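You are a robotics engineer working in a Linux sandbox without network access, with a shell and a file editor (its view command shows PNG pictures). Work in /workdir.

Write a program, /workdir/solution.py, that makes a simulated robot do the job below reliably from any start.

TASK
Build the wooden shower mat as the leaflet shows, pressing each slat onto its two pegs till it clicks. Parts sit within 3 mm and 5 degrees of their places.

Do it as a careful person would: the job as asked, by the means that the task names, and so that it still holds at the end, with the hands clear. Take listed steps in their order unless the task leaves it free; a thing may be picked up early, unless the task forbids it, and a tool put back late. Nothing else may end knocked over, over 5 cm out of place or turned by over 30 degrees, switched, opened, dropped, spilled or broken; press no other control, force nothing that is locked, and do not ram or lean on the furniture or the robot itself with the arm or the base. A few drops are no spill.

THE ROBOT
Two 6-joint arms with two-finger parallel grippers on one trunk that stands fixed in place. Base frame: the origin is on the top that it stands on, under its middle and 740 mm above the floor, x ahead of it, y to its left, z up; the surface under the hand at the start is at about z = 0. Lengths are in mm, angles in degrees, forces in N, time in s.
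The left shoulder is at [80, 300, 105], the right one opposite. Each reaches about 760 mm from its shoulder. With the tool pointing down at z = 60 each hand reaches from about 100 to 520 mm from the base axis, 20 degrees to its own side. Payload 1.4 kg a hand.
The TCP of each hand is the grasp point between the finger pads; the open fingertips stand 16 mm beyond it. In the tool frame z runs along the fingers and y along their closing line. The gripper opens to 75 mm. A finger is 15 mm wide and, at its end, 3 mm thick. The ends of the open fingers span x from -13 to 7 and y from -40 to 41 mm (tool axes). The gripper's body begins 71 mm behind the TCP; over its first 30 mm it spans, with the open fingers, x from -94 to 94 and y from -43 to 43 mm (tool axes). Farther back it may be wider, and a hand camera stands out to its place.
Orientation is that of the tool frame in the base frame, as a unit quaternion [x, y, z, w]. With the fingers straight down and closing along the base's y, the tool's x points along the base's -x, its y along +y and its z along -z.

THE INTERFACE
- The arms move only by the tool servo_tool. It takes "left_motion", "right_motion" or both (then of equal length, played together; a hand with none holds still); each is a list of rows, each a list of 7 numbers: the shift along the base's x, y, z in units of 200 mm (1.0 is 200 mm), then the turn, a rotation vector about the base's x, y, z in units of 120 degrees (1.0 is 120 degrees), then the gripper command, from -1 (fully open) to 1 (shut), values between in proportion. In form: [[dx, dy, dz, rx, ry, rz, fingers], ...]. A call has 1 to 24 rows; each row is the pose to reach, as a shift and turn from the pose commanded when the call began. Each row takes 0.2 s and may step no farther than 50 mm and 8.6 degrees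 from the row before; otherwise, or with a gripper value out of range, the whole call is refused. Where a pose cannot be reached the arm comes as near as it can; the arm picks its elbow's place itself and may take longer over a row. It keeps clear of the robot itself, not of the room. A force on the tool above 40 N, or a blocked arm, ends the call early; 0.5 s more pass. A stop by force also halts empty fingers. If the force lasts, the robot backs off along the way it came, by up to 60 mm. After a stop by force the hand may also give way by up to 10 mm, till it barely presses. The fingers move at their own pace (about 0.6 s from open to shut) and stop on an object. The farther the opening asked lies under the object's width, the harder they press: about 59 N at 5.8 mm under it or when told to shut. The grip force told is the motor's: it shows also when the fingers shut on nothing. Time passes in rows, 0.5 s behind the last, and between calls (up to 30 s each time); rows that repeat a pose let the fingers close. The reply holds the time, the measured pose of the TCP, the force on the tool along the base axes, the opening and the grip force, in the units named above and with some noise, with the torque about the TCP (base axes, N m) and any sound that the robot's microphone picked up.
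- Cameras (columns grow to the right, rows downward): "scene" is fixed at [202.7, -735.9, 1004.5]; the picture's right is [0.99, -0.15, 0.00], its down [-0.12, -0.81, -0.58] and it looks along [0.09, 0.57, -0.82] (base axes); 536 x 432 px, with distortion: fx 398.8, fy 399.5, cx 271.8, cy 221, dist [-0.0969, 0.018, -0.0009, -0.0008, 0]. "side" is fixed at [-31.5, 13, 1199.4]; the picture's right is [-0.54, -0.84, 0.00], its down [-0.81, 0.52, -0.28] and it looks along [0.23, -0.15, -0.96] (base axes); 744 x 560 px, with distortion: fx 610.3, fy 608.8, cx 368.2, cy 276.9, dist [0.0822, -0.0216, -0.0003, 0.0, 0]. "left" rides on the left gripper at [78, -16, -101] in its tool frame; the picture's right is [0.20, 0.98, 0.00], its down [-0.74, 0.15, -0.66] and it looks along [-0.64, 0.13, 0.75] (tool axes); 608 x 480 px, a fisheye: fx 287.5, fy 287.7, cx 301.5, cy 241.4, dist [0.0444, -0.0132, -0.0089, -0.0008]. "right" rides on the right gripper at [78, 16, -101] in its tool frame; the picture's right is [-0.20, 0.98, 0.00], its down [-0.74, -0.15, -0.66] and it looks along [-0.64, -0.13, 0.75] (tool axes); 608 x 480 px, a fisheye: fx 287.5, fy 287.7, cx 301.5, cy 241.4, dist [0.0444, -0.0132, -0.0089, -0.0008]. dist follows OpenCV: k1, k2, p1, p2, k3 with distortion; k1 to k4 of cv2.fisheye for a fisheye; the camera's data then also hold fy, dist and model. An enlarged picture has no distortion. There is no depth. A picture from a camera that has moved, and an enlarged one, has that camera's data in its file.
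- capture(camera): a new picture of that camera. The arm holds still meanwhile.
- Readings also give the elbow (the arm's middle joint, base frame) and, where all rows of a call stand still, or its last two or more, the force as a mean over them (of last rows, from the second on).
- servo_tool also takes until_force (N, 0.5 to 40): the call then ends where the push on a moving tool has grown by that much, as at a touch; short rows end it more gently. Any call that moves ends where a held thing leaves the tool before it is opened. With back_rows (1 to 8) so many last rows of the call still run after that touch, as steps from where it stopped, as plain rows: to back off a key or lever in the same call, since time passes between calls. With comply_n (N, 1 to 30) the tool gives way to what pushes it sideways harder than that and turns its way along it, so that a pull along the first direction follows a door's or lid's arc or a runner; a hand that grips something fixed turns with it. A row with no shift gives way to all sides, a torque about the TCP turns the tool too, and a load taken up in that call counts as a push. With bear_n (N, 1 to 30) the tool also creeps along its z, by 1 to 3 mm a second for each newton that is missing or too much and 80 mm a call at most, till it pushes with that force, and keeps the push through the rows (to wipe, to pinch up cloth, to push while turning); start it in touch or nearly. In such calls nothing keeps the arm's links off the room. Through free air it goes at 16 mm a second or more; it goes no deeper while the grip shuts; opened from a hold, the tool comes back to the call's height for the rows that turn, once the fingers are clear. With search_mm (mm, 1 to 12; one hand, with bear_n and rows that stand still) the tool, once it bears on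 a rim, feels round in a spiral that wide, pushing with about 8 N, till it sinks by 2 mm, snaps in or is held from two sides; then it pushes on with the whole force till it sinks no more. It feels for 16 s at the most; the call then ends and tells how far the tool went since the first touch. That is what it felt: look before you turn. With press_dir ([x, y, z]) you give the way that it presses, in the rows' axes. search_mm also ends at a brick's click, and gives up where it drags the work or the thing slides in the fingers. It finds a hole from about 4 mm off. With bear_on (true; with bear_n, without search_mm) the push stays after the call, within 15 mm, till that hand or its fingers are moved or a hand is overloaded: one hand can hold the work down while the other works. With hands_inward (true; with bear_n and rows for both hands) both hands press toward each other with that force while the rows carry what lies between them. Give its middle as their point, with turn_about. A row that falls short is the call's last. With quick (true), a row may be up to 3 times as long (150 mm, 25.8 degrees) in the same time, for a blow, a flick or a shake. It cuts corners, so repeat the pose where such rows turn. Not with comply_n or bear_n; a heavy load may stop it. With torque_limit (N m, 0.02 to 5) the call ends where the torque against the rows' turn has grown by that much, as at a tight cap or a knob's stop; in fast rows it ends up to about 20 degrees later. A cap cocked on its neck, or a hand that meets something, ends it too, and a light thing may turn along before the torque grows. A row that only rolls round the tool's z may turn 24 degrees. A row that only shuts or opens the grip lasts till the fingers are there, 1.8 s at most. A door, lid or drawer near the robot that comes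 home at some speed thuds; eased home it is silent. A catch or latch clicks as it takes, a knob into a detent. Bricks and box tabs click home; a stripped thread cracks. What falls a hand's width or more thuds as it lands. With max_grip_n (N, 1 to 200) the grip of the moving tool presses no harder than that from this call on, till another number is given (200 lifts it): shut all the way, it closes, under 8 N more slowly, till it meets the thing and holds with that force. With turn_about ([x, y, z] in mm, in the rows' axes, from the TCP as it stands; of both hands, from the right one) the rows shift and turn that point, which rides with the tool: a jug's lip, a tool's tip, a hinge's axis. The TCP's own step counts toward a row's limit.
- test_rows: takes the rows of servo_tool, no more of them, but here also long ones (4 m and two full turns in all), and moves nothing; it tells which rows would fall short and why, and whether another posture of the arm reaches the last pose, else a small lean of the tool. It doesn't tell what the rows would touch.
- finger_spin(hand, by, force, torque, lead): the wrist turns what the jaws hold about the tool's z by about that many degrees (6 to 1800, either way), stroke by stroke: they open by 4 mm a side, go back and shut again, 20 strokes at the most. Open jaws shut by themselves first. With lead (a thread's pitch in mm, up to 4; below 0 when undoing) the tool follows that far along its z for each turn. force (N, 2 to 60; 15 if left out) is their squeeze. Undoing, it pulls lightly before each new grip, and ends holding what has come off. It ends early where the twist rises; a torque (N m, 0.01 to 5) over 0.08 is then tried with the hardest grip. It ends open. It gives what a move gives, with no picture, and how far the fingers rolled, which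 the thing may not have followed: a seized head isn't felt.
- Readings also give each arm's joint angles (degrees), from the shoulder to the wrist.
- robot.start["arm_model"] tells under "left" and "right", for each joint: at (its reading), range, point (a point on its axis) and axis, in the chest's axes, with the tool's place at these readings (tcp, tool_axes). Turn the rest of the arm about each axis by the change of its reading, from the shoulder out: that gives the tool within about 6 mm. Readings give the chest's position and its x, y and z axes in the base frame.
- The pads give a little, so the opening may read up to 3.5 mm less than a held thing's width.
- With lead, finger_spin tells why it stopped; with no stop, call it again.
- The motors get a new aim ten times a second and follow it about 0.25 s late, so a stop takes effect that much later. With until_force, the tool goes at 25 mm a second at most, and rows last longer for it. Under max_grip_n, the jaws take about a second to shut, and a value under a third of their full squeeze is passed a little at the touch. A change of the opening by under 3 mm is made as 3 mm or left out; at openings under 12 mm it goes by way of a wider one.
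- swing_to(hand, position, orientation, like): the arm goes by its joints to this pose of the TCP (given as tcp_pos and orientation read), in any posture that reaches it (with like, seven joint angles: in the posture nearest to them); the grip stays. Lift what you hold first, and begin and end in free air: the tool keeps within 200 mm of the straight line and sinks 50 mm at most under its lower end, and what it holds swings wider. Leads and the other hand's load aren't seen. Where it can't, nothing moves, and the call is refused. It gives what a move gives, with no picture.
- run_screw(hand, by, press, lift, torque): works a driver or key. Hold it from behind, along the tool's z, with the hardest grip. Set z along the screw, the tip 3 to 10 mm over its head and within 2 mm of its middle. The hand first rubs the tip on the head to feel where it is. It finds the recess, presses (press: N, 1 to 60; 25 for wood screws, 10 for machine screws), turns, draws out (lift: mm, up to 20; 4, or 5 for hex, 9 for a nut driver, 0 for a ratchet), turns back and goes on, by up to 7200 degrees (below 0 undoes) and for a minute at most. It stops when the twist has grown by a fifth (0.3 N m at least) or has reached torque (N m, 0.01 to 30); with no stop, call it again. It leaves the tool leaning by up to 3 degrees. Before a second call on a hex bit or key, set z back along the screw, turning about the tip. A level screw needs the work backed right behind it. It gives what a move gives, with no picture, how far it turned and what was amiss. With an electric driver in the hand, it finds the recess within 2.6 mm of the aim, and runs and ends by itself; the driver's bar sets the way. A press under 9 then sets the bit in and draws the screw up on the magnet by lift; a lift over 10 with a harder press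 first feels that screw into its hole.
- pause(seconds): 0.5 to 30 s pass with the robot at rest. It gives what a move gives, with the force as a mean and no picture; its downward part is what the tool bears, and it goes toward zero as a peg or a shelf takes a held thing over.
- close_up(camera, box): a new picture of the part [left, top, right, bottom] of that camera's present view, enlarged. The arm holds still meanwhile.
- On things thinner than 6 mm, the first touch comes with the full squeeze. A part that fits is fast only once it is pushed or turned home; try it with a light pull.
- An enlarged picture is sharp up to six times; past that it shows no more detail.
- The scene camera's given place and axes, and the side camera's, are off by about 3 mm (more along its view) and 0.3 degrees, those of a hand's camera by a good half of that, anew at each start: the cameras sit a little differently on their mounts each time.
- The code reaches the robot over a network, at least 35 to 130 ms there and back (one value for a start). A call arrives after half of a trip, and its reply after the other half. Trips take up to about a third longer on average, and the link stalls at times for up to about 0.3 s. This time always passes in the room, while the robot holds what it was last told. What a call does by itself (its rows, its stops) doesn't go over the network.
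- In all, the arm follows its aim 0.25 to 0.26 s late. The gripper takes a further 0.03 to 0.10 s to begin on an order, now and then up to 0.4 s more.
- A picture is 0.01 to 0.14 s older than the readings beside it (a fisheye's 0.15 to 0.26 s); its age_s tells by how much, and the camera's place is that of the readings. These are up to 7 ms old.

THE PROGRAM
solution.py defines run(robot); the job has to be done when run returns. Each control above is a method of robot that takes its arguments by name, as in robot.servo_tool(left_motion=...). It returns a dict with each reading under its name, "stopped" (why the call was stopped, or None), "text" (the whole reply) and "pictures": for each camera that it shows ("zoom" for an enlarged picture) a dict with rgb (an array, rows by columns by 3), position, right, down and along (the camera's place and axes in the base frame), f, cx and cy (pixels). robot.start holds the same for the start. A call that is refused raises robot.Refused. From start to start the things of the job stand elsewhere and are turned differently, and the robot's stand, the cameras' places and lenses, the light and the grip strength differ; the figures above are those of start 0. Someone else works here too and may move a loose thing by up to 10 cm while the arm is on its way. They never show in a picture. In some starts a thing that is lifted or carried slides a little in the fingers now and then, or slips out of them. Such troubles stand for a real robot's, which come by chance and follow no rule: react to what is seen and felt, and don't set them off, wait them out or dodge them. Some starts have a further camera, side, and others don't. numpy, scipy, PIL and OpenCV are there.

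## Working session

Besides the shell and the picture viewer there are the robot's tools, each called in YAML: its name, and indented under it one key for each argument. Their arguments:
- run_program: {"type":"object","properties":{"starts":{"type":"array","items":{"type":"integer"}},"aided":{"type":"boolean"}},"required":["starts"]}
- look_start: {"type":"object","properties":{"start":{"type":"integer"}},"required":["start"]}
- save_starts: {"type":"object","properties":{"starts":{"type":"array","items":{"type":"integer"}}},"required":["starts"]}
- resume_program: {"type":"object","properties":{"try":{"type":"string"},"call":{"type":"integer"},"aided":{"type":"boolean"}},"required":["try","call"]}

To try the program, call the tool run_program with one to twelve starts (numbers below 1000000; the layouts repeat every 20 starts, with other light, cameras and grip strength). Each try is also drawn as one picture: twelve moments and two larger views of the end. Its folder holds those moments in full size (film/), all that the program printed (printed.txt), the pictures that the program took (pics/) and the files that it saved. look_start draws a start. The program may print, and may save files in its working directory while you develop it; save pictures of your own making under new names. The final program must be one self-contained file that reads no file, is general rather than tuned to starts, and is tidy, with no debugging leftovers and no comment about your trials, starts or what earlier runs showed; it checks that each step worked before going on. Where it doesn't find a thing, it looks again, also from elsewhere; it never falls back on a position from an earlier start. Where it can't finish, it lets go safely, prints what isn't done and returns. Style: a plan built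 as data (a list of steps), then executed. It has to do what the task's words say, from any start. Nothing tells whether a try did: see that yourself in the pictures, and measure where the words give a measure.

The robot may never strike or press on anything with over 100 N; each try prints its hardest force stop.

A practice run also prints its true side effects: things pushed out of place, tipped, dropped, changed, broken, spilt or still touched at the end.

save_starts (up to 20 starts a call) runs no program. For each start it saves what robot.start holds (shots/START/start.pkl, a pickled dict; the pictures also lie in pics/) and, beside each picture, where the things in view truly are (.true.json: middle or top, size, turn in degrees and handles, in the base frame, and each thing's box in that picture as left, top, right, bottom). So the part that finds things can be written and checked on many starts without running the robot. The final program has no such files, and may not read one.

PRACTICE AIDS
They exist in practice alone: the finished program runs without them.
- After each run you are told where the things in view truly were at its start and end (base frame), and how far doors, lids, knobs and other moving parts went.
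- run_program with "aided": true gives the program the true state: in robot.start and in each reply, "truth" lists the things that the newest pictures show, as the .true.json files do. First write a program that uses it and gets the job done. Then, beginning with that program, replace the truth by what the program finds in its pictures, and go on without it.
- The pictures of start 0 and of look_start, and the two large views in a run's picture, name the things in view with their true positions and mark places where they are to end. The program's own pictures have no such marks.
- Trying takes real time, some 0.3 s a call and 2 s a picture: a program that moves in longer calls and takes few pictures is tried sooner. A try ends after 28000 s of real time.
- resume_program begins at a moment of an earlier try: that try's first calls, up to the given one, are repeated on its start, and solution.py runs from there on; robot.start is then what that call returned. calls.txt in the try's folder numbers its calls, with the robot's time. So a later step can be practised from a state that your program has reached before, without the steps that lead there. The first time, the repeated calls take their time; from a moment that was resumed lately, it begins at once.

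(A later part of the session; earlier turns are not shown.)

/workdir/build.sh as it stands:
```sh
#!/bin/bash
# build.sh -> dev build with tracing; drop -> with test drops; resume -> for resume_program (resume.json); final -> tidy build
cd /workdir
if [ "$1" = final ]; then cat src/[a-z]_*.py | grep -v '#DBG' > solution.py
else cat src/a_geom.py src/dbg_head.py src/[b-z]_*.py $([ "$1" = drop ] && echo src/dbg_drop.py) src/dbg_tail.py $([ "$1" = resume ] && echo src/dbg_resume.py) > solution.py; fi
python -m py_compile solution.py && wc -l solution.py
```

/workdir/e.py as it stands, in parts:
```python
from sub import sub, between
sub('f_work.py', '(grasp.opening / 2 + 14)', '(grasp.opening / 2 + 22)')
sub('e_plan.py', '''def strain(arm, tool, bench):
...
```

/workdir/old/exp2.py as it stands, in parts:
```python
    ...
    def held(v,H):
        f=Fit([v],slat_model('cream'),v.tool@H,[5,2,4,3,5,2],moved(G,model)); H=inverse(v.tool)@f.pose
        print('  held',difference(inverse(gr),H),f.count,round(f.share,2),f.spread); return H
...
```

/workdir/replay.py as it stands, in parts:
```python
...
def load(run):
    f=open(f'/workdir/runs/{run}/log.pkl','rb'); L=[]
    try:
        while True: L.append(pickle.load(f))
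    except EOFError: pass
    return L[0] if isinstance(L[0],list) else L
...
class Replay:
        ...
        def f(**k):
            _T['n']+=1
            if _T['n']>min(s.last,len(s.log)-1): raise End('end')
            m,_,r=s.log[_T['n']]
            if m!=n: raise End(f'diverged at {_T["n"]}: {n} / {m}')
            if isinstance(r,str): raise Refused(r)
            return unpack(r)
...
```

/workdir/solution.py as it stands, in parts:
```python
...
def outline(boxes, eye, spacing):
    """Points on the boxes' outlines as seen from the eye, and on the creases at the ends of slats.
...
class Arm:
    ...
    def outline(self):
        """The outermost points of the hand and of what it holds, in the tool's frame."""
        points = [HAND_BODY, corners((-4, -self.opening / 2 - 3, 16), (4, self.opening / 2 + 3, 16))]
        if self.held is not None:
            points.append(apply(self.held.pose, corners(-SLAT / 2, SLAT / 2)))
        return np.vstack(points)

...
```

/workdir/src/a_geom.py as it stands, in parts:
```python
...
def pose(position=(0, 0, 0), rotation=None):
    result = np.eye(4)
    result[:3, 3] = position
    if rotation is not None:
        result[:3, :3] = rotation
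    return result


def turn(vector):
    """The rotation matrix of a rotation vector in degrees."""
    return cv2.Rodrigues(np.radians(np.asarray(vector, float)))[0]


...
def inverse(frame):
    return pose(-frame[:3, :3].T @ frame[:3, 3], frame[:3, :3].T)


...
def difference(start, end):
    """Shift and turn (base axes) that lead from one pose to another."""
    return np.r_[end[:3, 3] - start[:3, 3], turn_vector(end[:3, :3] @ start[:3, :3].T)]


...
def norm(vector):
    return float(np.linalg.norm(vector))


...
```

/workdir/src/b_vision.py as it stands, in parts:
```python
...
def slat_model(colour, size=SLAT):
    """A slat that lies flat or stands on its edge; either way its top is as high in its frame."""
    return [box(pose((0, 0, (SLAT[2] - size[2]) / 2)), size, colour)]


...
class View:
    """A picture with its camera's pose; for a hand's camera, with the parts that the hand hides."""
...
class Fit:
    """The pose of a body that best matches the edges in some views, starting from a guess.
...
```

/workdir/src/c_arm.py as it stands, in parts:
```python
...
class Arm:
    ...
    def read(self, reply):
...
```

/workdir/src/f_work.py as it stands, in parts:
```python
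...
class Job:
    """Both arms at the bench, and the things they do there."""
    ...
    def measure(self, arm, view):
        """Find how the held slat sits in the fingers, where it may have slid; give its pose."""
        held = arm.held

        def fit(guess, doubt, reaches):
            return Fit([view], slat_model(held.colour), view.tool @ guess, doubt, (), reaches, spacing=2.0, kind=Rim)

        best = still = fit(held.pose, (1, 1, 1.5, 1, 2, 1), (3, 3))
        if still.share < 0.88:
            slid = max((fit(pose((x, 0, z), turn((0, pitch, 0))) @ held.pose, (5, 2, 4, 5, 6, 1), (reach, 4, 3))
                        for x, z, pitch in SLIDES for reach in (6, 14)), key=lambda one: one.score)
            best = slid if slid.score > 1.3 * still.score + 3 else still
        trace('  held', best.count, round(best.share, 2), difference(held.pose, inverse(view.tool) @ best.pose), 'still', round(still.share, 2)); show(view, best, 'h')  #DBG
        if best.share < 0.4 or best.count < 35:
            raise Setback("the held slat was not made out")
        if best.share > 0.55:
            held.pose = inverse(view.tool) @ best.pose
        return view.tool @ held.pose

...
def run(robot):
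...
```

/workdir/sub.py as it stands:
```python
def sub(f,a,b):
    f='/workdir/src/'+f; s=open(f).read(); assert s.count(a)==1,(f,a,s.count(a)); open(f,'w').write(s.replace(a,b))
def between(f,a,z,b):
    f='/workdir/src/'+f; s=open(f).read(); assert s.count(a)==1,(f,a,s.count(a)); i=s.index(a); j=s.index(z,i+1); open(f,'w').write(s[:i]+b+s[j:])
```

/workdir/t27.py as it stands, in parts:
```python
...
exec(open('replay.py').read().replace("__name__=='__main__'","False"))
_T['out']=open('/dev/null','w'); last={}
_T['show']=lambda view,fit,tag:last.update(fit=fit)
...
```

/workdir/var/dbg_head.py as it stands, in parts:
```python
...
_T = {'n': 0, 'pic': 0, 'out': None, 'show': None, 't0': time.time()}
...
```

```bash
cd /workdir && awk '$1>=66 && $1<=84' runs/027_start435/trace.txt | grep -v "step" | cut -c1-170; awk '$1>=290 && $1<=303' runs/027_start437/trace.txt | grep -v "step" | cut -c1-170; cat replay.py | head -50
```

```text
  66   look left c66 1242 0.97 [ 0.5 -1.  -0.2 -0.2 -0.2 -0.2] spread [0.1 0.1 0.1 0.  0.1 0. ] 
  66   track 176 1.0 [ 0.1  0.1 -0.2  0.3  0.   0. ] spread [0.3 0.2 0.6 1.4 0.5 0.1]
  66 at 20.0 [ 0.6 -0.5  1.  -0.3  0.4 -0.2]
  67   send left 8 cmd-q [-0.   0.9  1.  -1.3  1.   0.1] F [-0.2, 0.3, 4.2] gap 58.0  
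  68   send left 4 cmd-q [ 0.1 -1.3  0.3  0.3  1.2  0.7] F [4.9, 2.6, -1.8] gap 58.0  
  69   send left 3 cmd-q [ 0.1 -0.   0.5  0.1  1.1  0.1] F [0.7, 1.4, 0.8] gap 58.0  
  70   look left c70 1004 0.99 [-0.4  0.2 -0.  -0.2  0.   0.1] spread [0.1 0.1 0.1 0.  0.1 0. ] 
  70   track 174 0.99 [-0.1  0.  -0.4  0.2  0.2  0. ] spread [0.3 0.2 0.5 1.2 0.4 0.1]
  70 at 0 [-0.1  0.2  0.8 -0.2 -0.4  0. ]
  71   send left 5 cmd-q [ 0.1 -0.1  0.4  0.1 -0.1 -0.1] F [1.9, 0.9, 2.6] gap 39.2  
  72   send left 7 cmd-q [-0.  -1.  -1.2  0.9 -0.2 -0. ] F [-1.2, 0.8, -5.9] gap 38.6  
  73   look left c73 1193 0.97 [-0.   0.5  0.   0.3  0.1  0.1] spread [0.1 0.1 0.1 0.  0.1 0. ] 
  73   held 124 0.94 [-2.3  0.1 11.1  0.4 -0.4 -0.2] still 0.29
  74   send left 18 cmd-q [ 0.2  0.9 -0.8  0.7  1.2  0.7] F [-13.0, 7.7, -4.9] gap 38.6  
  75   look left c75 1294 0.94 [ 6.7 -3.5  2.   0.1  1.  -0.2] spread [0.1 0.1 0.1 0.  0.1 0. ] 
  75   held 126 0.95 [ 0.5 -0.1 -0.1 -0.2  0.1 -0.1] still 0.95
  76   send left 7 cmd-q [ 0.2 -2.3  0.8 -1.2  1.3 -0.2] F [11.7, -5.8, 0.3] gap 38.6  
  77   send left 4 cmd-q [ 0.1 -1.8 -0.   0.  -0.   0. ] F [9.0, -4.4, 0.5] gap 38.6  
  78   send left 5 cmd-q [ 0.1 -0.2  0.4 -0.9 -0.3 -0.1] F [6.2, -3.3, 2.0] gap 38.6  
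  79   send left 3 cmd-q [ 0.1 -0.4 -0.   0.1 -0.1 -0.7] F [-1.2, 0.3, -1.4] gap 38.6  
  80   look left c80 1173 0.95 [0.1 0.5 0.4 0.3 0.2 0.2] spread [0.1 0.1 0.1 0.  0.1 0. ] 
  80   held 124 0.93 [-0.1 -0.1  0.1 -0.   0.2  0.1] still 0.93
  80 steer 14 [ 0.4  0.1 -0.8  1.   0.4 -0.1]
  81   send left 10 cmd-q [ 0.   3.   0.3 -0.3 -0.2 -0. ] F [-6.6, 4.0, 4.6] gap 38.6  
  82   look left c82 1110 0.96 [ 0.   0.4  0.1 -0.1 -0.1 -0. ] spread [0.1 0.1 0.1 0.  0.1 0. ] 
  82   held 126 0.95 [-0.4 -0.1  0.2 -0.1  0.8 -0. ] still 0.95
  82 on pegs [ 0.3  0.3  6.8  1.2  1.4 -0. ] 
  83   send left 5 cmd-q [-0.   2.7  3.2 -0.3 -0.6  0.1] F [7.3, -3.3, 15.3] gap 38.6  
  84   look left c84 1099 0.94 [ 1.  -0.3  0.7 -0.1 -0.2 -0. ] spread [0.1 0.1 0.1 0.  0.1 0. ] 
  84   held 124 0.94 [-0.1  0.   0.5 -0.1  1.6 -0. ] still 0.94
  84 on pegs [ 0.9  0.4  6.6  0.5  1.5 -0. ] 
 290   send left 5 cmd-q [-0.2 -0.3 -0.  -0.2  0.1 -0. ] F [0.8, -0.5, -0.6] gap 39.3  
 291   send left 7 cmd-q [-0.2 -1.9 -1.5  1.4  0.9 -0. ] F [-0.7, 0.7, -5.8] gap 39.3  
 292   look left c292 177 0.99 [ 0.1  0.2 -3.  -0.   0.4  0.4] spread [0.5 0.6 0.2 0.2 0.2 0.2] 
 292   held 140 0.99 [-0.8 -0.3 -1.7 -0.  -0.3  0.2] still 0.99
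 293   send left 14 cmd-q [-0.2  1.4 -1.1  1.  -0.9 -0.9] F [-11.8, 6.3, -5.6] gap 39.2  
 294   look left c294 810 0.91 [ 0.3 -1.  -0.4  0.4 -0.   0.1] spread [0.2 0.1 0.2 0.1 0.1 0.1] 
 294   held 114 0.92 [-2.5  0.9  6.3  0.7 -0.8 -0.6] still 0.65
 295   send left 7 cmd-q [-0.2 -0.3  1.1 -1.5  1.  -0.1] F [5.9, -4.4, 2.8] gap 39.2  
 296   send left 3 cmd-q [-0.2 -0.4 -0.1  0.   0.1 -0.9] F [1.0, -1.1, -1.5] gap 39.2  
 297   send left 6 cmd-q [-0.1 -0.4  1.  -1.6  0.7 -0.3] F [6.4, -5.1, 2.7] gap 39.2  
 298   send left 3 cmd-q [-0.1 -0.4 -0.4  0.1 -1.  -0.1] F [-1.4, 0.1, -1.4] gap 39.2  
 299   send left 4 cmd-q [-0.1 -0.3 -0.7 -0.1 -0.2 -0.2] F [-6.9, 4.7, -5.0] gap 39.2  
 300   send left 4 cmd-q [-0.2 -0.4  0.7 -0.1 -0.1 -0.2] F [1.8, -2.0, 1.4] gap 39.2  
 301   look left c301 645 0.89 [-0.1  0.5 -0.8  0.1  0.4 -0.2] spread [0.1 0.1 0.1 0.1 0.1 0.1] 
 301   held 113 0.92 [-0.2 -0.2  0.1 -0.2 -0.1 -0. ] still 0.92
 301 steer 14 [-1.5  1.2 -3.4  0.9  0.3 -0.2]
 302   send left 4 cmd-q [-0.2 -2.1  0.  -1.9 -0.3 -0.1] F [3.4, -2.5, -1.9] gap 39.2  
 303   send left 4 cmd-q [-0.1 -2.3  0.  -0.2 -0.   0.8] F [3.1, -1.6, -4.3] gap 39.2  
"""python replay.py RUN [first last]: run the present source on the logged replies; draws fits of calls first..last into v/r/"""
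import sys,pickle,glob,os,shutil
for f in ['src/a_geom.py','src/dbg_head.py']+sorted(glob.glob('src/[b-z]_*.py')): exec(compile(open('/workdir/'+f).read(),f,'exec'))
src=open('/workdir/dev.py').read(); exec(src[src.index('def draw'):src.index('def handviews')])
def unpack(r):
    r=dict(r); r['pictures']={c:dict(p,rgb=cv2.imdecode(p['rgb'],1)) for c,p in r['pictures'].items()}; return r
def load(run):
    f=open(f'/workdir/runs/{run}/log.pkl','rb'); L=[]
    try:
        while True: L.append(pickle.load(f))
    except EOFError: pass
    return L[0] if isinstance(L[0],list) else L
class Refused(Exception): pass
class End(BaseException): pass
class Replay:
    Refused=Refused
    def __init__(s,run,last=10**9): s.log=load(run); s.start=unpack(s.log[0][2]); s.last=last
    def __getattr__(s,n):
        def f(**k):
            _T['n']+=1
            if _T['n']>min(s.last,len(s.log)-1): raise End('end')
            m,_,r=s.log[_T['n']]
            if m!=n: raise End(f'diverged at {_T["n"]}: {n} / {m}')
            if isinstance(r,str): raise Refused(r)
            return unpack(r)
        return f
if __name__=='__main__':
    first,last=(int(a) for a in sys.argv[2:4]) if len(sys.argv)>2 else (10**9,10**9)
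    shutil.rmtree('v/r',ignore_errors=True); os.makedirs('v/r')
    def sh(view,fit,tag):
        if _T['n']>=first: cv2.imwrite(f"v/r/{_T['n']}{tag}.png",draw(view,fit))
    _T['show']=sh; _T['out']=open('v/replay.txt','w')
    try: run(Replay(sys.argv[1],last))
    except End as e: print(e)
```

```bash
cd /workdir && python replay.py 027_start435 70 84 && ls v/r && python - <<'E'
import cv2,numpy as np
ims=[cv2.imread(f'v/r/{n}.png') for n in ('70s','73h','80h','82h')]
print(ims[0].shape)
ims=[cv2.resize(i,(760,600),interpolation=cv2.INTER_AREA) for i in ims]
cv2.imwrite('v/a.png',np.vstack([np.hstack(ims[:2]),np.hstack(ims[2:])]))
E
grep -n "class Rim" -A62 src/b_vision.py; grep -n "^class Fit" -A60 src/b_vision.py
```

```text
cream slat, far left: the fingers did not get round the slat
end
70.png
70s.png
73.png
73h.png
75.png
75h.png
80.png
80h.png
82.png
82h.png
84.png
84h.png
(960, 1216, 3)
288:class Rim(Edges):
289-    """The edges of a slat close to the camera, before any background: its top ends at the first sharp change."""
290-
291-    @staticmethod
292-    def borders(seen, own, flank):
293-        return own[1] != own[2]
294-
295-    def search(self, seen, own, flank, reach):
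296-        inward = own[2] & ~own[1]
297-        self.normals[inward] *= -1
298-        offsets, change = self.changes(-reach - 8, reach, (-3, -1.5, 0, 1.5, 3))
299-        score = np.linalg.norm(change * (1, 0.5, 0.5), axis=2)
300-        strength, place = summits(score, (score > 0.06) & (score == cv2.dilate(score, np.ones((1, 9)))), offsets)
301-        on_top = ~(flank.any(0) | self.crease)[:, None]
302-        return strongest(strength * np.where(on_top, np.cumsum(strength > 0, axis=1) == 1, place > -reach), place)
303-
304-
305-class Fit:
306-    """The pose of a body that best matches the edges in some views, starting from a guess.
307-
308-    doubt: how far off the guess may be (mm and degrees, in the guess's own axes, about pivot).
309-    reaches: how far the edges are searched in each round (pixels).
310-    """
311-
312-    def __init__(self, views, model, guess, doubt, others=(), reaches=(12, 6, 3), spacing=3.0, pivot=None, kind=Edges):
313-        pivot = guess[:3, 3] if pivot is None else pivot
314-        axes = np.kron(np.eye(2), guess[:3, :3])
315-        prior = axes @ np.diag(4 / np.asarray(doubt, float) ** 2) @ axes.T
316-        self.pose, total = guess, np.zeros(6)
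317-        for reach in reaches:
318-            self.edges = [kind(view, moved(self.pose, model), list(others), spacing, reach) for view in views]
319-            jacobian = np.vstack([edges.jacobian(pivot + total[:3]) for edges in self.edges])
320-            about, step = pose(pivot + total[:3]), np.zeros(6)
321-            for width in np.geomspace(reach * 1.2, max(reach / 3, 1.2), 8):
322-                change = displaced(about, step) @ inverse(about)
323-                misses = np.concatenate([edges.residuals(change) for edges in self.edges])
324-                weights = np.maximum(1 - (misses / width) ** 2, 0) ** 2 / max(width / 2, 1) ** 2
325-                information = (jacobian.T * weights) @ jacobian
326-                step = step + np.linalg.solve(information + prior,
327-                                              jacobian.T @ (weights * misses) - prior @ (total + step))
328-            change = displaced(about, step) @ inverse(about)
329-            self.pose, total = change @ self.pose, total + step
330-        self.misses = np.concatenate([edges.residuals(change) for edges in self.edges])
331-        matched = np.abs(self.misses) < 1.5
332-        self.count = int(matched.sum())
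333-        self.share = self.count / max((matched | ~np.concatenate([edges.crease for edges in self.edges])).sum(), 1)
334-        self.score = np.maximum(1 - (self.misses / 1.5) ** 2, 0).sum() * self.share
335-        self.spread = np.sqrt(np.diag(axes.T @ np.linalg.inv(information + prior) @ axes)) * 2  #DBG
336-
337-
338-def fit_slat(views, model, guess, doubt, others, reaches):
339-    """The best fit of a slat near a guess; if it matches only in part, it is tried farther along its axis."""
340-    fits = [Fit(views, model, guess, doubt, others, reaches, spacing=2.0)]
341-    shifts = (0, -8, 8, -16, 16, -26, 26) if 0.4 < fits[0].share < 0.9 else (0,)
342-    fits += [Fit(views, model, fits[0].pose @ pose((shift, 0, 0)), doubt, others, reaches, spacing=2.0)
343-             for shift in shifts[1:]]
344-    return max(zip(fits, shifts), key=lambda choice: choice[0].score * (1 - abs(choice[1]) / 200))[0]
345-
346-
347-def plane_points(frame, half_x, half_y, step):
348-    """A raster of points in a frame's xy plane; rows go along x, columns along y."""
349-    xs, ys = (np.arange(-round(half / step), round(half / step) + 1) * step for half in (half_x, half_y))
350-    return apply(frame, np.stack(np.meshgrid(xs, ys, [0.0], indexing="ij"), -1)[:, :, 0])
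305:class Fit:
306-    """The pose of a body that best matches the edges in some views, starting from a guess.
307-
308-    doubt: how far off the guess may be (mm and degrees, in the guess's own axes, about pivot).
309-    reaches: how far the edges are searched in each round (pixels).
310-    """
311-
312-    def __init__(self, views, model, guess, doubt, others=(), reaches=(12, 6, 3), spacing=3.0, pivot=None, kind=Edges):
313-        pivot = guess[:3, 3] if pivot is None else pivot
314-        axes = np.kron(np.eye(2), guess[:3, :3])
315-        prior = axes @ np.diag(4 / np.asarray(doubt, float) ** 2) @ axes.T
316-        self.pose, total = guess, np.zeros(6)
317-        for reach in reaches:
318-            self.edges = [kind(view, moved(self.pose, model), list(others), spacing, reach) for view in views]
319-            jacobian = np.vstack([edges.jacobian(pivot + total[:3]) for edges in self.edges])
320-            about, step = pose(pivot + total[:3]), np.zeros(6)
321-            for width in np.geomspace(reach * 1.2, max(reach / 3, 1.2), 8):
322-                change = displaced(about, step) @ inverse(about)
323-                misses = np.concatenate([edges.residuals(change) for edges in self.edges])
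324-                weights = np.maximum(1 - (misses / width) ** 2, 0) ** 2 / max(width / 2, 1) ** 2
325-                information = (jacobian.T * weights) @ jacobian
326-                step = step + np.linalg.solve(information + prior,
327-                                              jacobian.T @ (weights * misses) - prior @ (total + step))
328-            change = displaced(about, step) @ inverse(about)
329-            self.pose, total = change @ self.pose, total + step
330-        self.misses = np.concatenate([edges.residuals(change) for edges in self.edges])
331-        matched = np.abs(self.misses) < 1.5
332-        self.count = int(matched.sum())
333-        self.share = self.count / max((matched | ~np.concatenate([edges.crease for edges in self.edges])).sum(), 1)
334-        self.score = np.maximum(1 - (self.misses / 1.5) ** 2, 0).sum() * self.share
335-        self.spread = np.sqrt(np.diag(axes.T @ np.linalg.inv(information + prior) @ axes)) * 2  #DBG
336-
337-
338-def fit_slat(views, model, guess, doubt, others, reaches):
339-    """The best fit of a slat near a guess; if it matches only in part, it is tried farther along its axis."""
340-    fits = [Fit(views, model, guess, doubt, others, reaches, spacing=2.0)]
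341-    shifts = (0, -8, 8, -16, 16, -26, 26) if 0.4 < fits[0].share < 0.9 else (0,)
342-    fits += [Fit(views, model, fits[0].pose @ pose((shift, 0, 0)), doubt, others, reaches, spacing=2.0)
343-             for shift in shifts[1:]]
344-    return max(zip(fits, shifts), key=lambda choice: choice[0].score * (1 - abs(choice[1]) / 200))[0]
345-
346-
347-def plane_points(frame, half_x, half_y, step):
348-    """A raster of points in a frame's xy plane; rows go along x, columns along y."""
349-    xs, ys = (np.arange(-round(half / step), round(half / step) + 1) * step for half in (half_x, half_y))
350-    return apply(frame, np.stack(np.meshgrid(xs, ys, [0.0], indexing="ij"), -1)[:, :, 0])
351-
352-
353-def detail(image, valid, width):
354-    """The image less its local mean, so that soft shadows drop out."""
355-    weight = valid.astype(np.float32)[..., None]
356-    mean = cv2.GaussianBlur(image * weight, (0, 0), width)
357-    mean /= cv2.GaussianBlur(weight, (0, 0), width)[..., None] + 1e-3
358-    return cv2.GaussianBlur((image - mean) * weight, (0, 0), 0.8)
359-
360-
361-def peaks(score, count, spacing):
362-    """The indices of the highest local maxima of a map, best first."""
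363-    top = score == cv2.dilate(score, np.ones((spacing, spacing), np.uint8))
364-    places = np.argwhere(top)
365-    return places[np.argsort(-score[top])[:count]]
```

View /workdir/v/a.png

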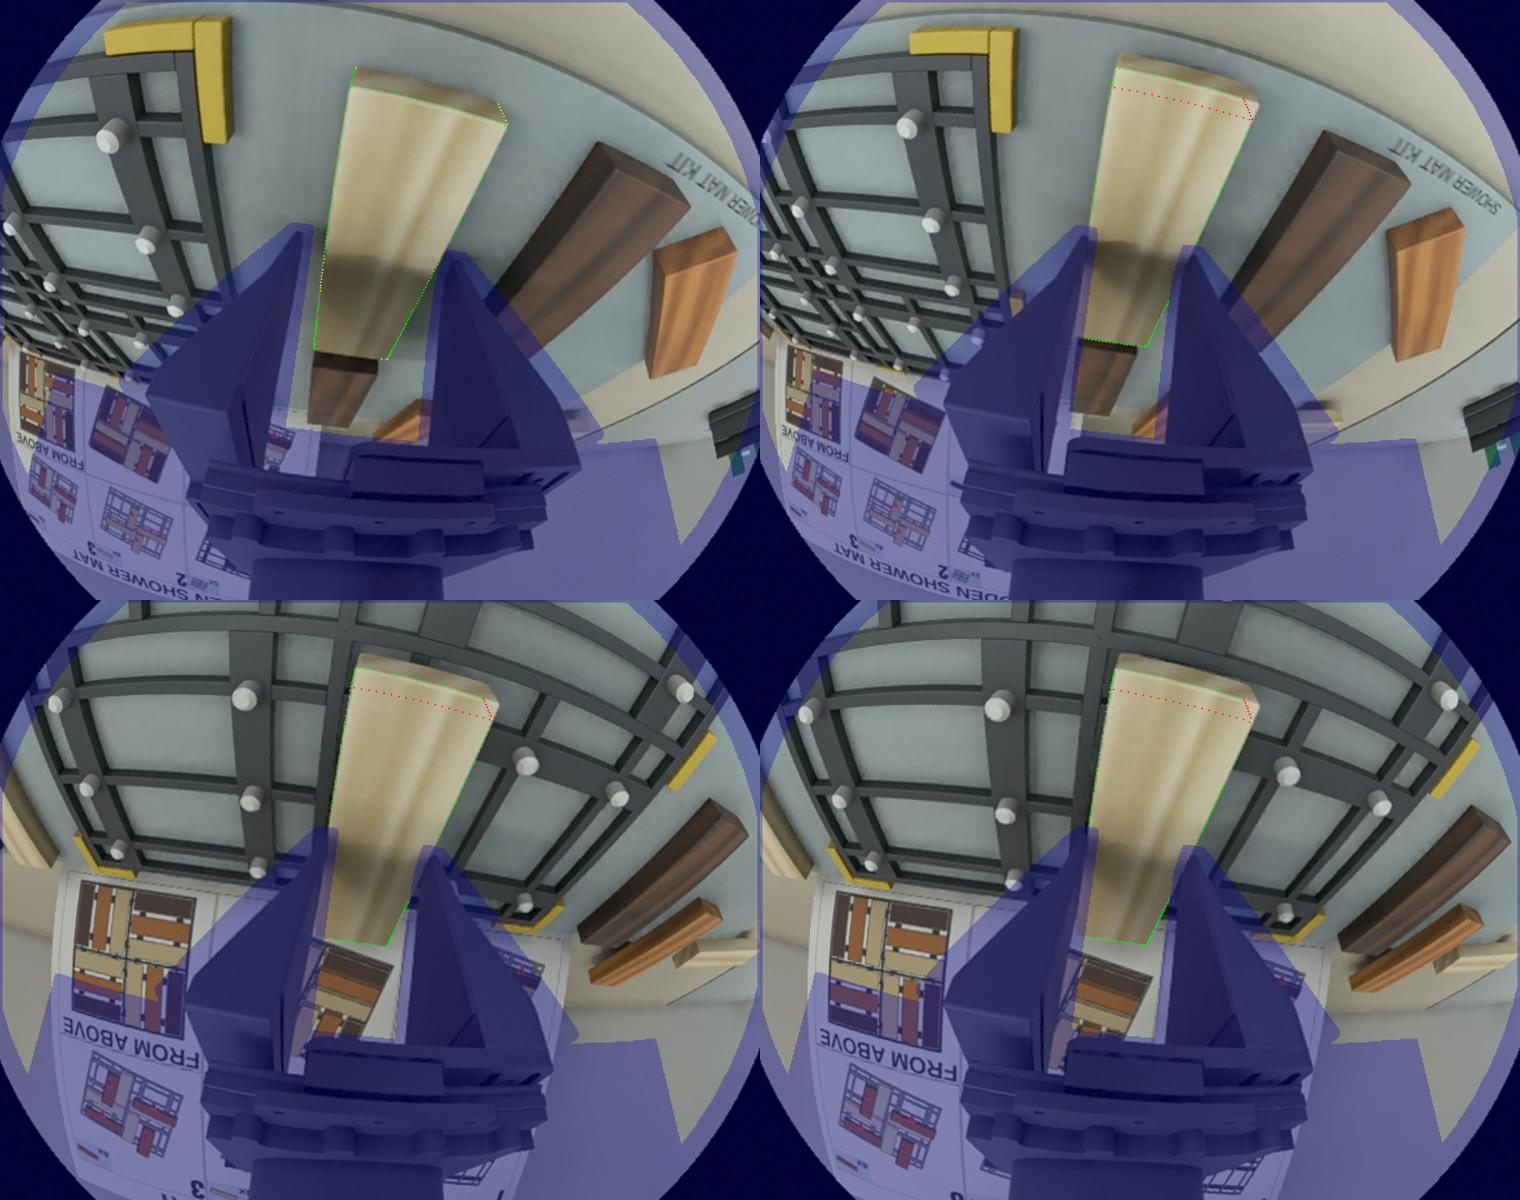

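```bash
cd /workdir && cat > t34.py <<'E'
"""collect all measure() calls where the still fit was poor or unmatched creases are many -> /tmp/slid.pkl"""
import sys,pickle
sys.argv=['x']+sys.argv[1:]
src=open('replay.py').read(); exec(src[:src.index("if __name__")])
out=[]
_measure=Job.measure
def m(self,arm,view):
    before=arm.held.pose.copy(); col=arm.held.colour
    try: return _measure(self,arm,view)
    finally:
        if arm.held is not None and norm(difference(before,arm.held.pose)[:3])>2.5:
            out.append((RUN,_T['n'],col,view,before,arm.held.pose.copy(),arm.gap))
Job.measure=m
for RUN in sys.argv[2:]:
    _T['n']=0; _T['out']=open('/dev/null','w')
    try: run(Replay(RUN))
    except End as e: print(RUN,e)
    print(RUN,len(out),flush=True)
for o in out: o[3].__dict__.pop('plain',None)
pickle.dump([(r,n,c,dict(v.__dict__),b,a,g) for r,n,c,v,b,a,g in out],open(sys.argv[1],'wb'))
E
for r in runs/02[67]_start*; do n=$(./tr.sh $(basename $r) | grep -o "H[0-9]*(" | wc -l); echo -n "$(basename $r):$n "; done; echo; sed -n 108,287p src/b_vision.py
```

```text
026_start400:2 026_start401:1 026_start402:0 026_start403:1 026_start404:0 026_start405:1 026_start406:2 026_start407:2 026_start408:0 026_start409:3 026_start410:4 026_start411:2 027_start412:5 027_start413:2 027_start414:0 027_start415:2 027_start416:2 027_start417:1 027_start418:0 027_start419:0 027_start435:9 027_start437:3 027_start440:5 027_start455:4 
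    def __init__(self, picture, tool=None, gap=None):
        self.rgb = picture["rgb"]
        self.image = features(cv2.GaussianBlur(self.rgb.astype(np.float32), (0, 0), 0.7))
        axes = np.array([picture["right"], picture["down"], picture["along"]]).T
        self.camera = pose(picture["position"], Rotation.from_matrix(axes).as_matrix())
        self.focal = np.array([picture["f"], picture.get("fy", picture["f"])])
        self.centre = np.array([picture["cx"], picture["cy"]])
        self.model, self.dist = picture.get("model"), picture.get("dist")
        self.tool, self.tint = tool, np.zeros(3)
        self.clear = np.full(self.rgb.shape[:2], 255, np.uint8)
        if self.model == "fisheye":
            cv2.circle(self.clear, tuple(int(c) for c in self.centre), 515, 0, 400)
        if tool is not None:
            self.hide_hand(gap)
        self.clear = cv2.erode(self.clear, np.ones((5, 5), np.uint8), borderValue=0)

    def correct(self, tool):
        """Carry the camera along to a better estimate of the tool's pose."""
        self.camera, self.tool = tool @ inverse(self.tool) @ self.camera, tool

    def hide_hand(self, gap):
        shares = np.linspace(0, 1, 8)[:, None, None, None]
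        for side in (-1, 1):
            corners = (FINGER + (0, gap / 2, 0)) * (1, side, 1)
            points = (corners[:, None] * shares + corners[None] * (1 - shares)).reshape(-1, 3)
            hull = cv2.convexHull(self.project(apply(self.tool, points)).round().astype(np.int32))
            cv2.fillConvexPoly(self.clear, hull, 0)
        rim = self.project(apply(self.tool, [(18, y, -70) for y in np.linspace(-70, 70, 15)]))
        below = rim[[-1, 0]] * (3, 1) + (-2 * self.centre[0], 4 * self.rgb.shape[0])
        cv2.fillPoly(self.clear, [np.vstack([rim, below]).round().astype(np.int32)], 0)

    def project(self, points):
        x, y, z = np.moveaxis(apply(inverse(self.camera), points), -1, 0)
        if self.model == "fisheye":
            radius = np.maximum(np.hypot(x, y), 1e-9)
            angle = np.minimum(np.arctan2(radius, z), 1.4)
            scale = angle * np.polyval(np.r_[self.dist[::-1], 1], angle ** 2) / radius
            x, y = x * scale, y * scale
        else:
            x, y = x / np.maximum(z, 1.0), y / np.maximum(z, 1.0)
            if self.model is not None:
                k1, k2, p1, p2, k3 = self.dist
                r2 = np.minimum(x * x + y * y, 2.0)
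                scale = 1 + r2 * (k1 + r2 * (k2 + r2 * k3))
                x, y = (x * scale + 2 * p1 * x * y + p2 * (r2 + 2 * x * x),
                        y * scale + p1 * (r2 + 2 * y * y) + 2 * p2 * x * y)
        return np.clip(np.stack([x, y], -1) * self.focal + self.centre, -1e4, 1e4)

    def sample(self, pixels):
        pixels = pixels.astype(np.float32)
        return cv2.remap(self.image, pixels[..., 0], pixels[..., 1], cv2.INTER_LINEAR,
                         borderMode=cv2.BORDER_REPLICATE)

    def shows(self, pixels):
        height, width = self.clear.shape
        columns, rows = np.moveaxis(pixels.round().astype(int), -1, 0)
        return self.clear[rows.clip(0, height - 1), columns.clip(0, width - 1)] > 0


def cast(eye, targets, boxes):
    """The first box on the way from the eye through each target (-1: none), and its depth (1: the target)."""
    rays = (targets - eye).astype(np.float32)
    depth, first = np.full(len(rays), np.inf, np.float32), np.full(len(rays), -1)
    for index, (frame, half, _) in enumerate(boxes):
        origin = ((eye - frame[:3, 3]) @ frame[:3, :3]).astype(np.float32)[:, None]
        slope = 1 / (frame[:3, :3].T.astype(np.float32) @ rays.T + np.float32(1e-9))
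        middle, reach = -origin * slope, np.abs(slope) * half.astype(np.float32)[:, None]
        enter, leave = (middle - reach).max(0), (middle + reach).min(0)
        hit = (enter < leave) & (enter > 0) & (enter < depth)
        depth[hit], first[hit] = enter[hit], index
    return first, depth


def outline(boxes, eye, spacing):
    """Points on the boxes' outlines as seen from the eye, and on the creases at the ends of slats.

    With each come the edge's direction and the box's number.
    """
    points, directions, owners = [np.zeros((0, 3))], [np.zeros((0, 3))], [np.zeros(0, int)]
    for index, (frame, half, material) in enumerate(boxes):
        if MATERIALS[material] in ("peg", "table", "other"):
            continue
        local_eye = apply(inverse(frame), eye)
        for axis, a, b in ((0, 1, 2), (1, 2, 0), (2, 0, 1)):
            count = max(2, int(2 * half[axis] / spacing))
            for sign_a, sign_b in itertools.product((-1, 1), repeat=2):
                faces_seen = int(sign_a * local_eye[a] > half[a]) + int(sign_b * local_eye[b] > half[b])
                if faces_seen == 1 or (faces_seen == 2 and axis == 1 and MATERIALS[material] in WOODS):
                    line = np.zeros((count, 3))
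                    line[:, axis] = ((np.arange(count) + 0.5) * 2 / count - 1) * half[axis]
                    line[:, a], line[:, b] = sign_a * half[a], sign_b * half[b]
                    points.append(apply(frame, line))
                    directions.append(np.tile(frame[:3, axis], (count, 1)))
                    owners.append(np.full(count, index))
    return np.vstack(points), np.vstack(directions), np.concatenate(owners)


def summits(score, allowed, offsets):
    """The heights of the allowed local maxima in each row of a score (0 elsewhere), and their exact offsets."""
    left, middle, right = score[:, :-2], score[:, 1:-1], score[:, 2:]
    peak = (middle > left) & (middle >= right) & allowed[:, 1:-1] & (left != 0) & (right != 0)
    return peak * middle, offsets[1:-1] + 0.25 * (left - right) / np.minimum(left - 2 * middle + right, -1e-9)


def strongest(strength, place):
    best = np.argsort(-strength, axis=1)[:, :3]
    return np.where(np.take_along_axis(strength, best, 1) > 0, np.take_along_axis(place, best, 1), 1e3)


class Edges:
    """The visible edges of a body in one view, and where the picture has them."""

    def __init__(self, view, body, others, spacing, reach):
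        self.view = view
        eye, boxes = view.camera[:3, 3], body + others
        points, directions, owners = outline(body, eye, spacing)
        keep = view.shows(view.project(points))
        points, directions, owners = points[keep], directions[keep], owners[keep]
        across = np.cross(directions, points - eye)
        across /= np.linalg.norm(across, axis=1, keepdims=True)
        pixels = view.project(points)
        tangents = view.project(points + 0.1 * directions) - pixels
        normals = tangents[:, ::-1] * (1, -1) / np.linalg.norm(tangents, axis=1, keepdims=True)
        scale = ((view.project(points + 0.1 * across) - pixels) * normals).sum(1) * 10

        # What lies to either side of each point, near and a little farther off.
        targets = points + across / scale[:, None] * np.array([-2.5, -0.3, 0.3, 2.5])[:, None, None]
        first, depth = (part.reshape(4, -1) for part in cast(eye, targets.reshape(-1, 3), boxes))
        seen = materials_of(boxes)[first]
        tops = np.array([np.r_[frame[:3, 2], frame[:3, 2] @ frame[:3, 3] + half[2]] for frame, half, _ in boxes])
        spots = eye + (targets - eye) * np.minimum(depth, 1e3)[..., None]
        flank = (seen < len(WOODS)) & ((tops[first, :3] * spots).sum(2) < tops[first, 3] - 0.5)
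        own = first == owners
        crease = own.all(0) & (flank[0] != flank[3])
        in_front = depth[1:3].min(0) > 1 - 12 / np.linalg.norm(points - eye, axis=1)
        keep = (crease | self.borders(seen, own, flank)) & in_front
        self.points, self.normals, self.pixels, self.crease = points[keep], normals[keep], pixels[keep], crease[keep]
        self.found = self.search(seen[:, keep], own[:, keep], flank[:, keep], reach) if keep.any() else np.zeros((0, 3))

    @staticmethod
    def borders(seen, own, flank):
        """Which points lie between two plain surfaces that look unlike."""
        plain = ~(np.isin(seen, (MATERIALS.index("peg"), OTHER)) | flank & ~own)[1:3].any(0)
        return plain & (seen[0] == seen[1]) & (seen[2] == seen[3]) & (seen[1] != seen[2]) & own[1:3].any(0)

    def changes(self, low, high, shifts):
        """Offsets along the normals (pixels), and how the look changes there, as a mean over shifts along the edge."""
        offsets = np.arange(low - 4, high + 4.1, 0.5)
        line = self.pixels[:, None] + offsets[:, None] * self.normals[:, None]
        along = self.normals[:, None, ::-1] * (1, -1)
        profile = np.mean([self.view.sample(line + shift * along) for shift in shifts], axis=0)
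        # Pictures show a change of brightness sharply, but smear a change of hue.
        light = np.exp(2 * profile[..., 0])
        brightening = (light[:, 7:-3] - light[:, 3:-7]) / (2 * cv2.blur(light, (33, 1))[:, 5:-5])
        change = np.dstack([brightening, 0.8 * (profile[:, 10:, 1:] - profile[:, :-10, 1:])])
        return offsets[5:-5], change * self.view.shows(line[:, 5:-5])[..., None]

    def search(self, seen, own, flank, reach):
        """Up to three places along each normal (pixels; far off: none) with the expected change of colour."""
        contrast = LOOKS[seen[2]] - LOOKS[seen[1]] + np.outer(self.crease * (flank[0] - 0.5), (0.3, 0, 0))
        size = np.linalg.norm(contrast, axis=1, keepdims=True)
        offsets, change = self.changes(-reach, reach, (-1.5, 0, 1.5))
        score = (change * (contrast / size)[:, None]).sum(2)
        alike = (score > 0.5 * np.linalg.norm(change, axis=2)) & (score > np.maximum(0.15 * size, 0.025))
        strength, place = summits(score, alike, offsets)
        strength[strength < 0.4 * strength.max(1, keepdims=True)] = 0
        return strongest(strength, place)

    def residuals(self, change):
        """How far each edge point lies from the nearest place found, once the body has moved by change."""
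        shift = ((self.view.project(apply(change, self.points)) - self.pixels) * self.normals).sum(1)
        misses = self.found - shift[:, None]
        return np.take_along_axis(misses, np.abs(misses).argmin(1)[:, None], 1)[:, 0]

    def jacobian(self, pivot):
        gradient = np.stack([((self.view.project(self.points + 0.1 * axis) - self.pixels) * self.normals).sum(1)
                             for axis in np.eye(3)], 1) * 10
        return np.hstack([gradient, np.radians(np.cross(self.points - pivot, gradient))])
```

```bash
cd /workdir && (timeout 570 python t34.py /tmp/slidA.pkl 027_start435 027_start437 027_start440 026_start409 > /tmp/A.txt 2>&1 &) ; timeout 570 python t34.py /tmp/slidB.pkl 027_start412 027_start455 026_start410 026_start400 > /tmp/B.txt 2>&1; sleep 5; cat /tmp/A.txt /tmp/B.txt | grep -v slat
```

```text
027_start435 3
027_start437 6
027_start440 11
027_start412 3
027_start455 10
026_start410 11
026_start400 12
```

```bash
cd /workdir && sleep 45; cat /tmp/A.txt | grep -v slat; cat > t35.py <<'E'
import sys,pickle
src=open('replay.py').read(); exec(src[:src.index("if __name__")])
cases=pickle.load(open('/tmp/slidA.pkl','rb'))+pickle.load(open('/tmp/slidB.pkl','rb'))
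rng=np.random.default_rng(0)
def mk(d):
    v=View.__new__(View); v.__dict__.update(d); return v
if __name__=='__main__':
  for r,n,c,d,b,a,g in cases:
    view=mk(d)
    def fit(guess,doubt,reaches): return Fit([view],slat_model(c),view.tool@guess,doubt,(),reaches,spacing=2.0,kind=Rim)
    got=fit(a,(1,1,1.5,1,2,1),(3,3))
    fs=[fit(pose((rng.uniform(-12,12),0,rng.uniform(-3,12)),turn((0,rng.uniform(-10,10),0)))@b,(5,2,4,5,6,1),(rng.choice([6,14]),4,3)) for _ in range(40)]
    best=max(fs,key=lambda f:f.score)
    cre=lambda f:(int((np.abs(f.misses)<1.5)[f.edges[0].crease].sum()),int(f.edges[0].crease.sum()))
    print(r,n,c,g,'got',difference(b,a),round(got.score),cre(got),'| best',difference(b,inverse(view.tool)@best.pose),round(best.score),cre(best),'***' if norm(difference(got.pose,best.pose)[:3])>2 else '')
E
python t35.py
```

```text
027_start435 3
027_start437 6
027_start440 11
026_start409 14
027_start435 73 cream 38.6 got [-2.3  0.1 11.1  0.4 -0.4 -0.2] 114 (0, 20) | best [ 2.3 -0.2  9.   0.2 -2.   0.3] 148 (20, 20) ***
027_start435 306 cream 39.1 got [ 0.1 -0.1  2.8 -0.1 -0.1  0. ] 93 (16, 20) | best [-0.  -0.2  3.   0.3 -0.2 -0. ] 94 (17, 20) 
027_start435 586 brown 39.1 got [ 0.1  0.1  3.7 -0.5 -0.5  0.1] 140 (19, 19) | best [ 0.1  0.   4.  -1.2 -0.6  0.1] 140 (19, 19) 
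027_start437 276 orange 40.7 got [ 0.8  0.6  3.9  0.6 -0.6  0.5] 117 (11, 19) | best [ 0.8  0.5  3.8 -0.3 -0.5  0.5] 120 (14, 19) 
027_start437 294 orange 39.2 got [-2.5  0.9  6.3  0.7 -0.8 -0.6] 98 (0, 20) | best [ 2.4  0.6  4.2  0.3 -2.3  0. ] 140 (19, 20) ***
027_start437 470 brown 39.3 got [-0.1  0.6  2.7 -0.4 -2.5  0.7] 108 (0, 0) | best [-0.1  0.5  2.6  0.1 -2.4  0.7] 117 (6, 18) 
027_start440 127 cream 39.1 got [ 0.1 -3.   0.6  0.9 -0.8  0. ] 83 (0, 0) | best [ 0.1 -3.   0.6  0.8 -0.8  0. ] 88 (0, 0) 
027_start440 232 orange 41.5 got [ -2.6   0.4  -0.3 -13.9  -0.8   5.5] 105 (10, 20) | best [ -2.6   0.4  -0.3 -13.8  -0.8   5.5] 104 (7, 20) 
027_start440 265 orange 38.9 got [-0.4 -0.   5.   0.4 -0.2 -0. ] 113 (0, 0) | best [-0.4  0.   4.9  0.  -0.2  0. ] 114 (0, 18) 
027_start440 295 orange 39.4 got [-2.8 -0.9  1.6  0.3 -5.5  0.3] 97 (0, 0) | best [-2.8 -0.9  1.5  0.5 -5.4  0.3] 97 (0, 0) 
027_start440 410 brown 39.4 got [-2.8  0.4  0.5 -0.3 -0.3  0.1] 92 (9, 18) | best [-2.9  0.5  0.7 -0.9 -0.5  0.2] 94 (9, 16) 
026_start409 45 cream 39.4 got [10.1 -0.  -5.8 -1.7 -2.   0.8] 122 (4, 19) | best [10.1 -0.  -5.8 -1.6 -2.   0.8] 122 (4, 19) 
026_start409 180 orange 38.8 got [ 1.5 -0.9  4.5 -0.   0.   0.5] 119 (4, 19) | best [ 1.5 -0.9  4.7  0.3 -0.   0.5] 119 (3, 19) 
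026_start409 278 orange 39.3 got [-0.  -0.2  3.2  0.3 -0.3 -0.2] 127 (19, 20) | best [-0.1 -0.1  3.5  0.2 -0.4 -0.2] 129 (19, 20) 
027_start412 175 orange 39.3 got [-1.1  0.1  4.   0.4 -7.1  0.5] 108 (0, 0) | best [-1.1  0.1  3.8 -0.  -7.   0.6] 111 (0, 0) 
027_start412 203 orange 39.3 got [-1.   0.   2.6 -0.6 -4.8  0.1] 102 (0, 0) | best [-0.9  0.   2.7 -0.3 -4.9  0.1] 104 (0, 0) 
027_start412 319 brown 39.0 got [ 1.2 -0.4  4.6  0.  -2.1 -0.5] 153 (19, 19) | best [ 1.2 -0.4  4.6  0.1 -2.1 -0.5] 153 (19, 19) 
027_start455 123 cream 41.2 got [-4.8  2.5  7.7  3.6  2.7  2.2] 50 (10, 17) | best [-5.1  2.8  8.8  3.   3.5  1.8] 52 (0, 0) 
027_start455 126 cream 41.2 got [ 0.2 -3.1  1.8 -2.4 -4.2  0.5] 76 (0, 0) | best [ 0.2 -3.1  1.9 -1.4 -4.5  0.8] 75 (0, 0) 
027_start455 130 cream 41.2 got [ 0.8  3.8 -0.7  0.7  2.2 -0.4] 76 (0, 0) | best [ 0.7  4.  -0.3  1.1  2.4 -0.4] 77 (0, 0) 
027_start455 155 cream 39.3 got [ 0.2 -2.5  0.4  1.3 -0.3  0.1] 129 (14, 20) | best [ 0.1 -2.5  0.5  1.1 -0.3  0.1] 131 (14, 20) 
027_start455 336 orange 39.1 got [-0.   2.6  0.3  2.5  0.4 -0.4] 107 (18, 19) | best [-0.   2.6  0.2  2.7  0.4 -0.5] 107 (18, 19) 
027_start455 519 brown 39.1 got [-1.3 -1.2 -2.   1.9 -0.6 -1.2] 99 (12, 20) | best [-1.2 -1.1 -2.5  0.5 -0.3 -0.3] 106 (13, 20) 
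027_start455 521 brown 39.1 got [ 0.8  1.4  2.6 -1.   0.4  0.9] 124 (19, 20) | best [ 0.9  1.5  2.3 -1.8  0.5  1.3] 125 (19, 20) 
026_start410 305 brown 39.4 got [ 9.1  0.9 -2.5 -1.7  0.3  0.8] 145 (19, 20) | best [ 9.1  0.9 -2.5 -1.9  0.3  0.8] 145 (19, 20) 
026_start400 415 brown 39.4 got [-0.1  0.5 -2.9  0.3 -0.5 -0. ] 119 (6, 18) | best [-0.1  0.5 -2.9  0.7 -0.5 -0.1] 121 (6, 18) 
```

```bash
cd /workdir && cat > t36.py <<'E'
"""would a further fit, begun 5 mm along the tool's x, beat the one taken in measure()?"""
import sys,pickle
src=open('replay.py').read(); exec(src[:src.index("if __name__")])
_measure=Job.measure; N=[0]
def m(self,arm,view):
    r=_measure(self,arm,view); held=arm.held; N[0]+=1
    def fit(guess,doubt,reaches): return Fit([view],slat_model(held.colour),view.tool@guess,doubt,(),reaches,spacing=2.0,kind=Rim)
    got=fit(held.pose,(1,1,1.5,1,2,1),(3,3))
    for x,z in ((5,-2),(-5,2)):
        alt=fit(pose((x,0,z))@held.pose,(5,2,4,5,6,1),(6,4,3)); d=difference(held.pose,inverse(view.tool)@alt.pose)
        if alt.score>1.0*got.score and norm(d[:3])>2: print(RUN,_T['n'],held.colour,x,round(got.score),round(alt.score),d,flush=True)
    return r
Job.measure=m
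for RUN in sys.argv[1:]:
    _T['n']=0; _T['out']=open('/dev/null','w')
    try: run(Replay(RUN))
    except End as e: print(RUN,e)
    print(RUN,N[0],'measures',flush=True)
E
(timeout 1500 python t36.py 027_start435 027_start440 026_start409 026_start406 027_start413 026_start407 > /tmp/A.txt 2>&1 &) ; timeout 1500 python t36.py 027_start437 027_start412 027_start455 026_start410 026_start400 026_start411 > /tmp/B.txt 2>&1; sleep 30; cat /tmp/A.txt /tmp/B.txt | grep "^02"
```

```text
Still running in the background as job /tmp/bash_jobs.1000/27b8833e85bc (pid 11364).
```

```bash
cd /workdir && cat /tmp/A.txt /tmp/B.txt | grep "^02" | awk '/measures/ || (!($1 in a && $2-a[$1]<15)) {print} {a[$1]=$2}' | cut -c1-120; pgrep -f t36.py
```

```text
027_start435 73 cream 5 114 148 [ 4.6 -0.3 -2.1 -0.1 -1.6  0.5]
027_start435 593 brown -5 71 71 [-3.  -0.4  1.6  0.9  0.6  0.1]
027_start435 80 measures
027_start440 486 brown 5 87 91 [ 5.4 -0.  -3.1  0.3 -1.1  0. ]
027_start440 144 measures
026_start409 207 measures
026_start406 265 measures
027_start413 323 measures
026_start407 383 measures
027_start437 294 orange 5 98 136 [ 4.9 -0.3 -2.  -0.6 -1.5  0.6]
027_start437 465 brown -5 73 82 [-2.1  1.3  3.8 -0.1 -1.8  0.5]
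027_start437 81 measures
027_start412 361 brown -5 81 89 [-3.1  0.3  1.4 -0.3  0.8 -0.2]
027_start412 137 measures
027_start455 202 measures
026_start410 261 measures
026_start400 328 measures
026_start411 384 measures
```

```bash
cd /workdir && python - <<'E'
from sub import sub
sub('f_work.py','''        def fit(guess, doubt, reaches):
            return Fit([view], slat_model(held.colour)''','''        def fit(guess, reaches, doubt=(5, 2, 4, 5, 6, 1)):
            return Fit([view], slat_model(held.colour)''')
sub('f_work.py','''fit(held.pose, (1, 1, 1.5, 1, 2, 1), (3, 3))''','''fit(held.pose, (3, 3), (1, 1, 1.5, 1, 2, 1))''')
sub('f_work.py','''@ held.pose, (5, 2, 4, 5, 6, 1), (reach, 4, 3))''','''@ held.pose, (reach, 4, 3))''')
sub('f_work.py','''else still
''','''else still
        # The crease at the slat's near end is easily taken for its outline.
        nearer = fit(pose((5, 0, -2)) @ inverse(view.tool) @ best.pose, (6, 4, 3))
        best = nearer if nearer.score > 1.2 * best.score else best
''')
E
python replay.py 027_start435 9999 75; grep -E "^  7[35]   held" v/replay.txt
./build.sh final && awk 'length>120' solution.py; python unused.py; grep -nE "trace\(|DBG|show\(|PICTURE|pickle|open\(" solution.py; rm -rf old/src11; cp -r src old/src11; cp solution.py old/final_b.py; head -12 solution.py; grep -n "#" solution.py | cut -c1-130 | grep -v -- "-----"
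```

```text
cream slat, far left: the fingers did not get round the slat
end
  73   held 153 1.0 [ 2.3 -0.2  9.   0.3 -2.   0.3] still 0.29
  75   held 153 0.99 [ 0.5 -0.2 -0.2 -0.2  0.1 -0.1] still 0.99
1646 solution.py
unused def run
unused arg search own
unused arg borders seen
unused arg borders flank
unused arg search seen
import collections
import copy
import functools
import itertools
import re

import cv2
import numpy as np
from scipy.optimize import linear_sum_assignment
from scipy.spatial import ConvexHull
from scipy.spatial.transform import Rotation

77:LEVERAGE = np.array([1, 1, 1, 3, 3, 3])     # a turn of one degree counts like a shift of three mm
149:HOME_HEIGHT = 26.8      # of the middle of a slat that has clicked
150:ON_PEGS = PEG_TOP + SLAT[2] / 2 - HOME_HEIGHT     # how much higher it is when it lies on top of its pegs
375:        # What lies to either side of each point, near and a little farther off.
401:        # Pictures show a change of brightness sharply, but smear a change of hue.
678:PLAY = np.array([0.4, 1.4, 0.95, 1.1, 0.9, 0.85])            # degrees by which friction lets a joint trail
679:JERK = np.array([0.18, 0.25, 0.25, 0.25, 0.15, 0.18])        # degrees by which a joint that sticks and slips misses
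680:SLACK = np.array([1.0, 1.0, 2.0, 1.3, 1.3, 0.7])             # errors of the tool that matter alike (mm, degrees)
681:STIFFNESS = np.array([1.4, 1.4, 1.4, 0.175, 0.175, 0.175])   # N m per degree of trailing
682:STAND_DOUBT, JOINT_DOUBT = np.array([8.0, 3.0, 2.0]), 1.5    # how far an arm's foot and its joints may be off
684:TRAVEL_HEIGHT = 62.0                                         # of the lowest point of hand and slat
705:        self.chain = self.body = Chain(robot.start, hand)       # as the robot reckons it, and where it truly stands
706:        self.clicked = False    # whether a click was heard since this was last cleared
707:        self.clicks = 0         # how many more slats it has heard click home than pop loose
710:        self.play, self.sag = PLAY, np.zeros(6)     # half the width of each joint's friction band, and its middle
711:        self.adrift = False     # after a stop the commanded pose is known only roughly
712:        self.lessons = []       # the joints' readings in some postures, and where the tool truly was
713:        self.errors = []        # how far the joints were from their readings in each of them
715:        self.middle = []        # where held slats were seen along the tool's y: the fingers' true middle
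716:        self.held = None        # the held slat, with its pose in the tool's frame
932:        self.seated = []        # (pose in the grid's frame, colour)
1039:APPROACH = 20.0     # over this last stretch the fingers move square to the slat's top, however it leans
1041:END_GRIPS = [(along, pitch) for along in (-42, 42, -56, 56) for pitch in (8, 29, -23)]      # only to move a slat by
1150:PECKS = [(0, 0), (0, 0), (1.8, 0), (-1.8, 0), (0, 1.8), (0, -1.8)]     # where the holes are tried, from their place
1151:PRESSES = (12, 16, 20, 24, 28, 32, 35, 38, 41, 44, 47)                  # N, of which friction takes a part
1152:SLIDES = [(0, 0, 0), (0, 5, 0), (0, 0, 10), (0, 0, -10), (10, 0, 0), (-10, 0, 0)]     # of a held slat: x, z and pitch
1229:            # The hand may be farther off than was thought, or the loose slats may lie otherwise.
1401:        # The crease at the slat's near end is easily taken for its outline.
1500:        # Once it has clicked the slat is fast, and must not be pulled at whatever else goes wrong.
1630:# The leaflet's steps: in each quarter of the grid, from its middle outward, a cream, an orange and a brown slat.
```

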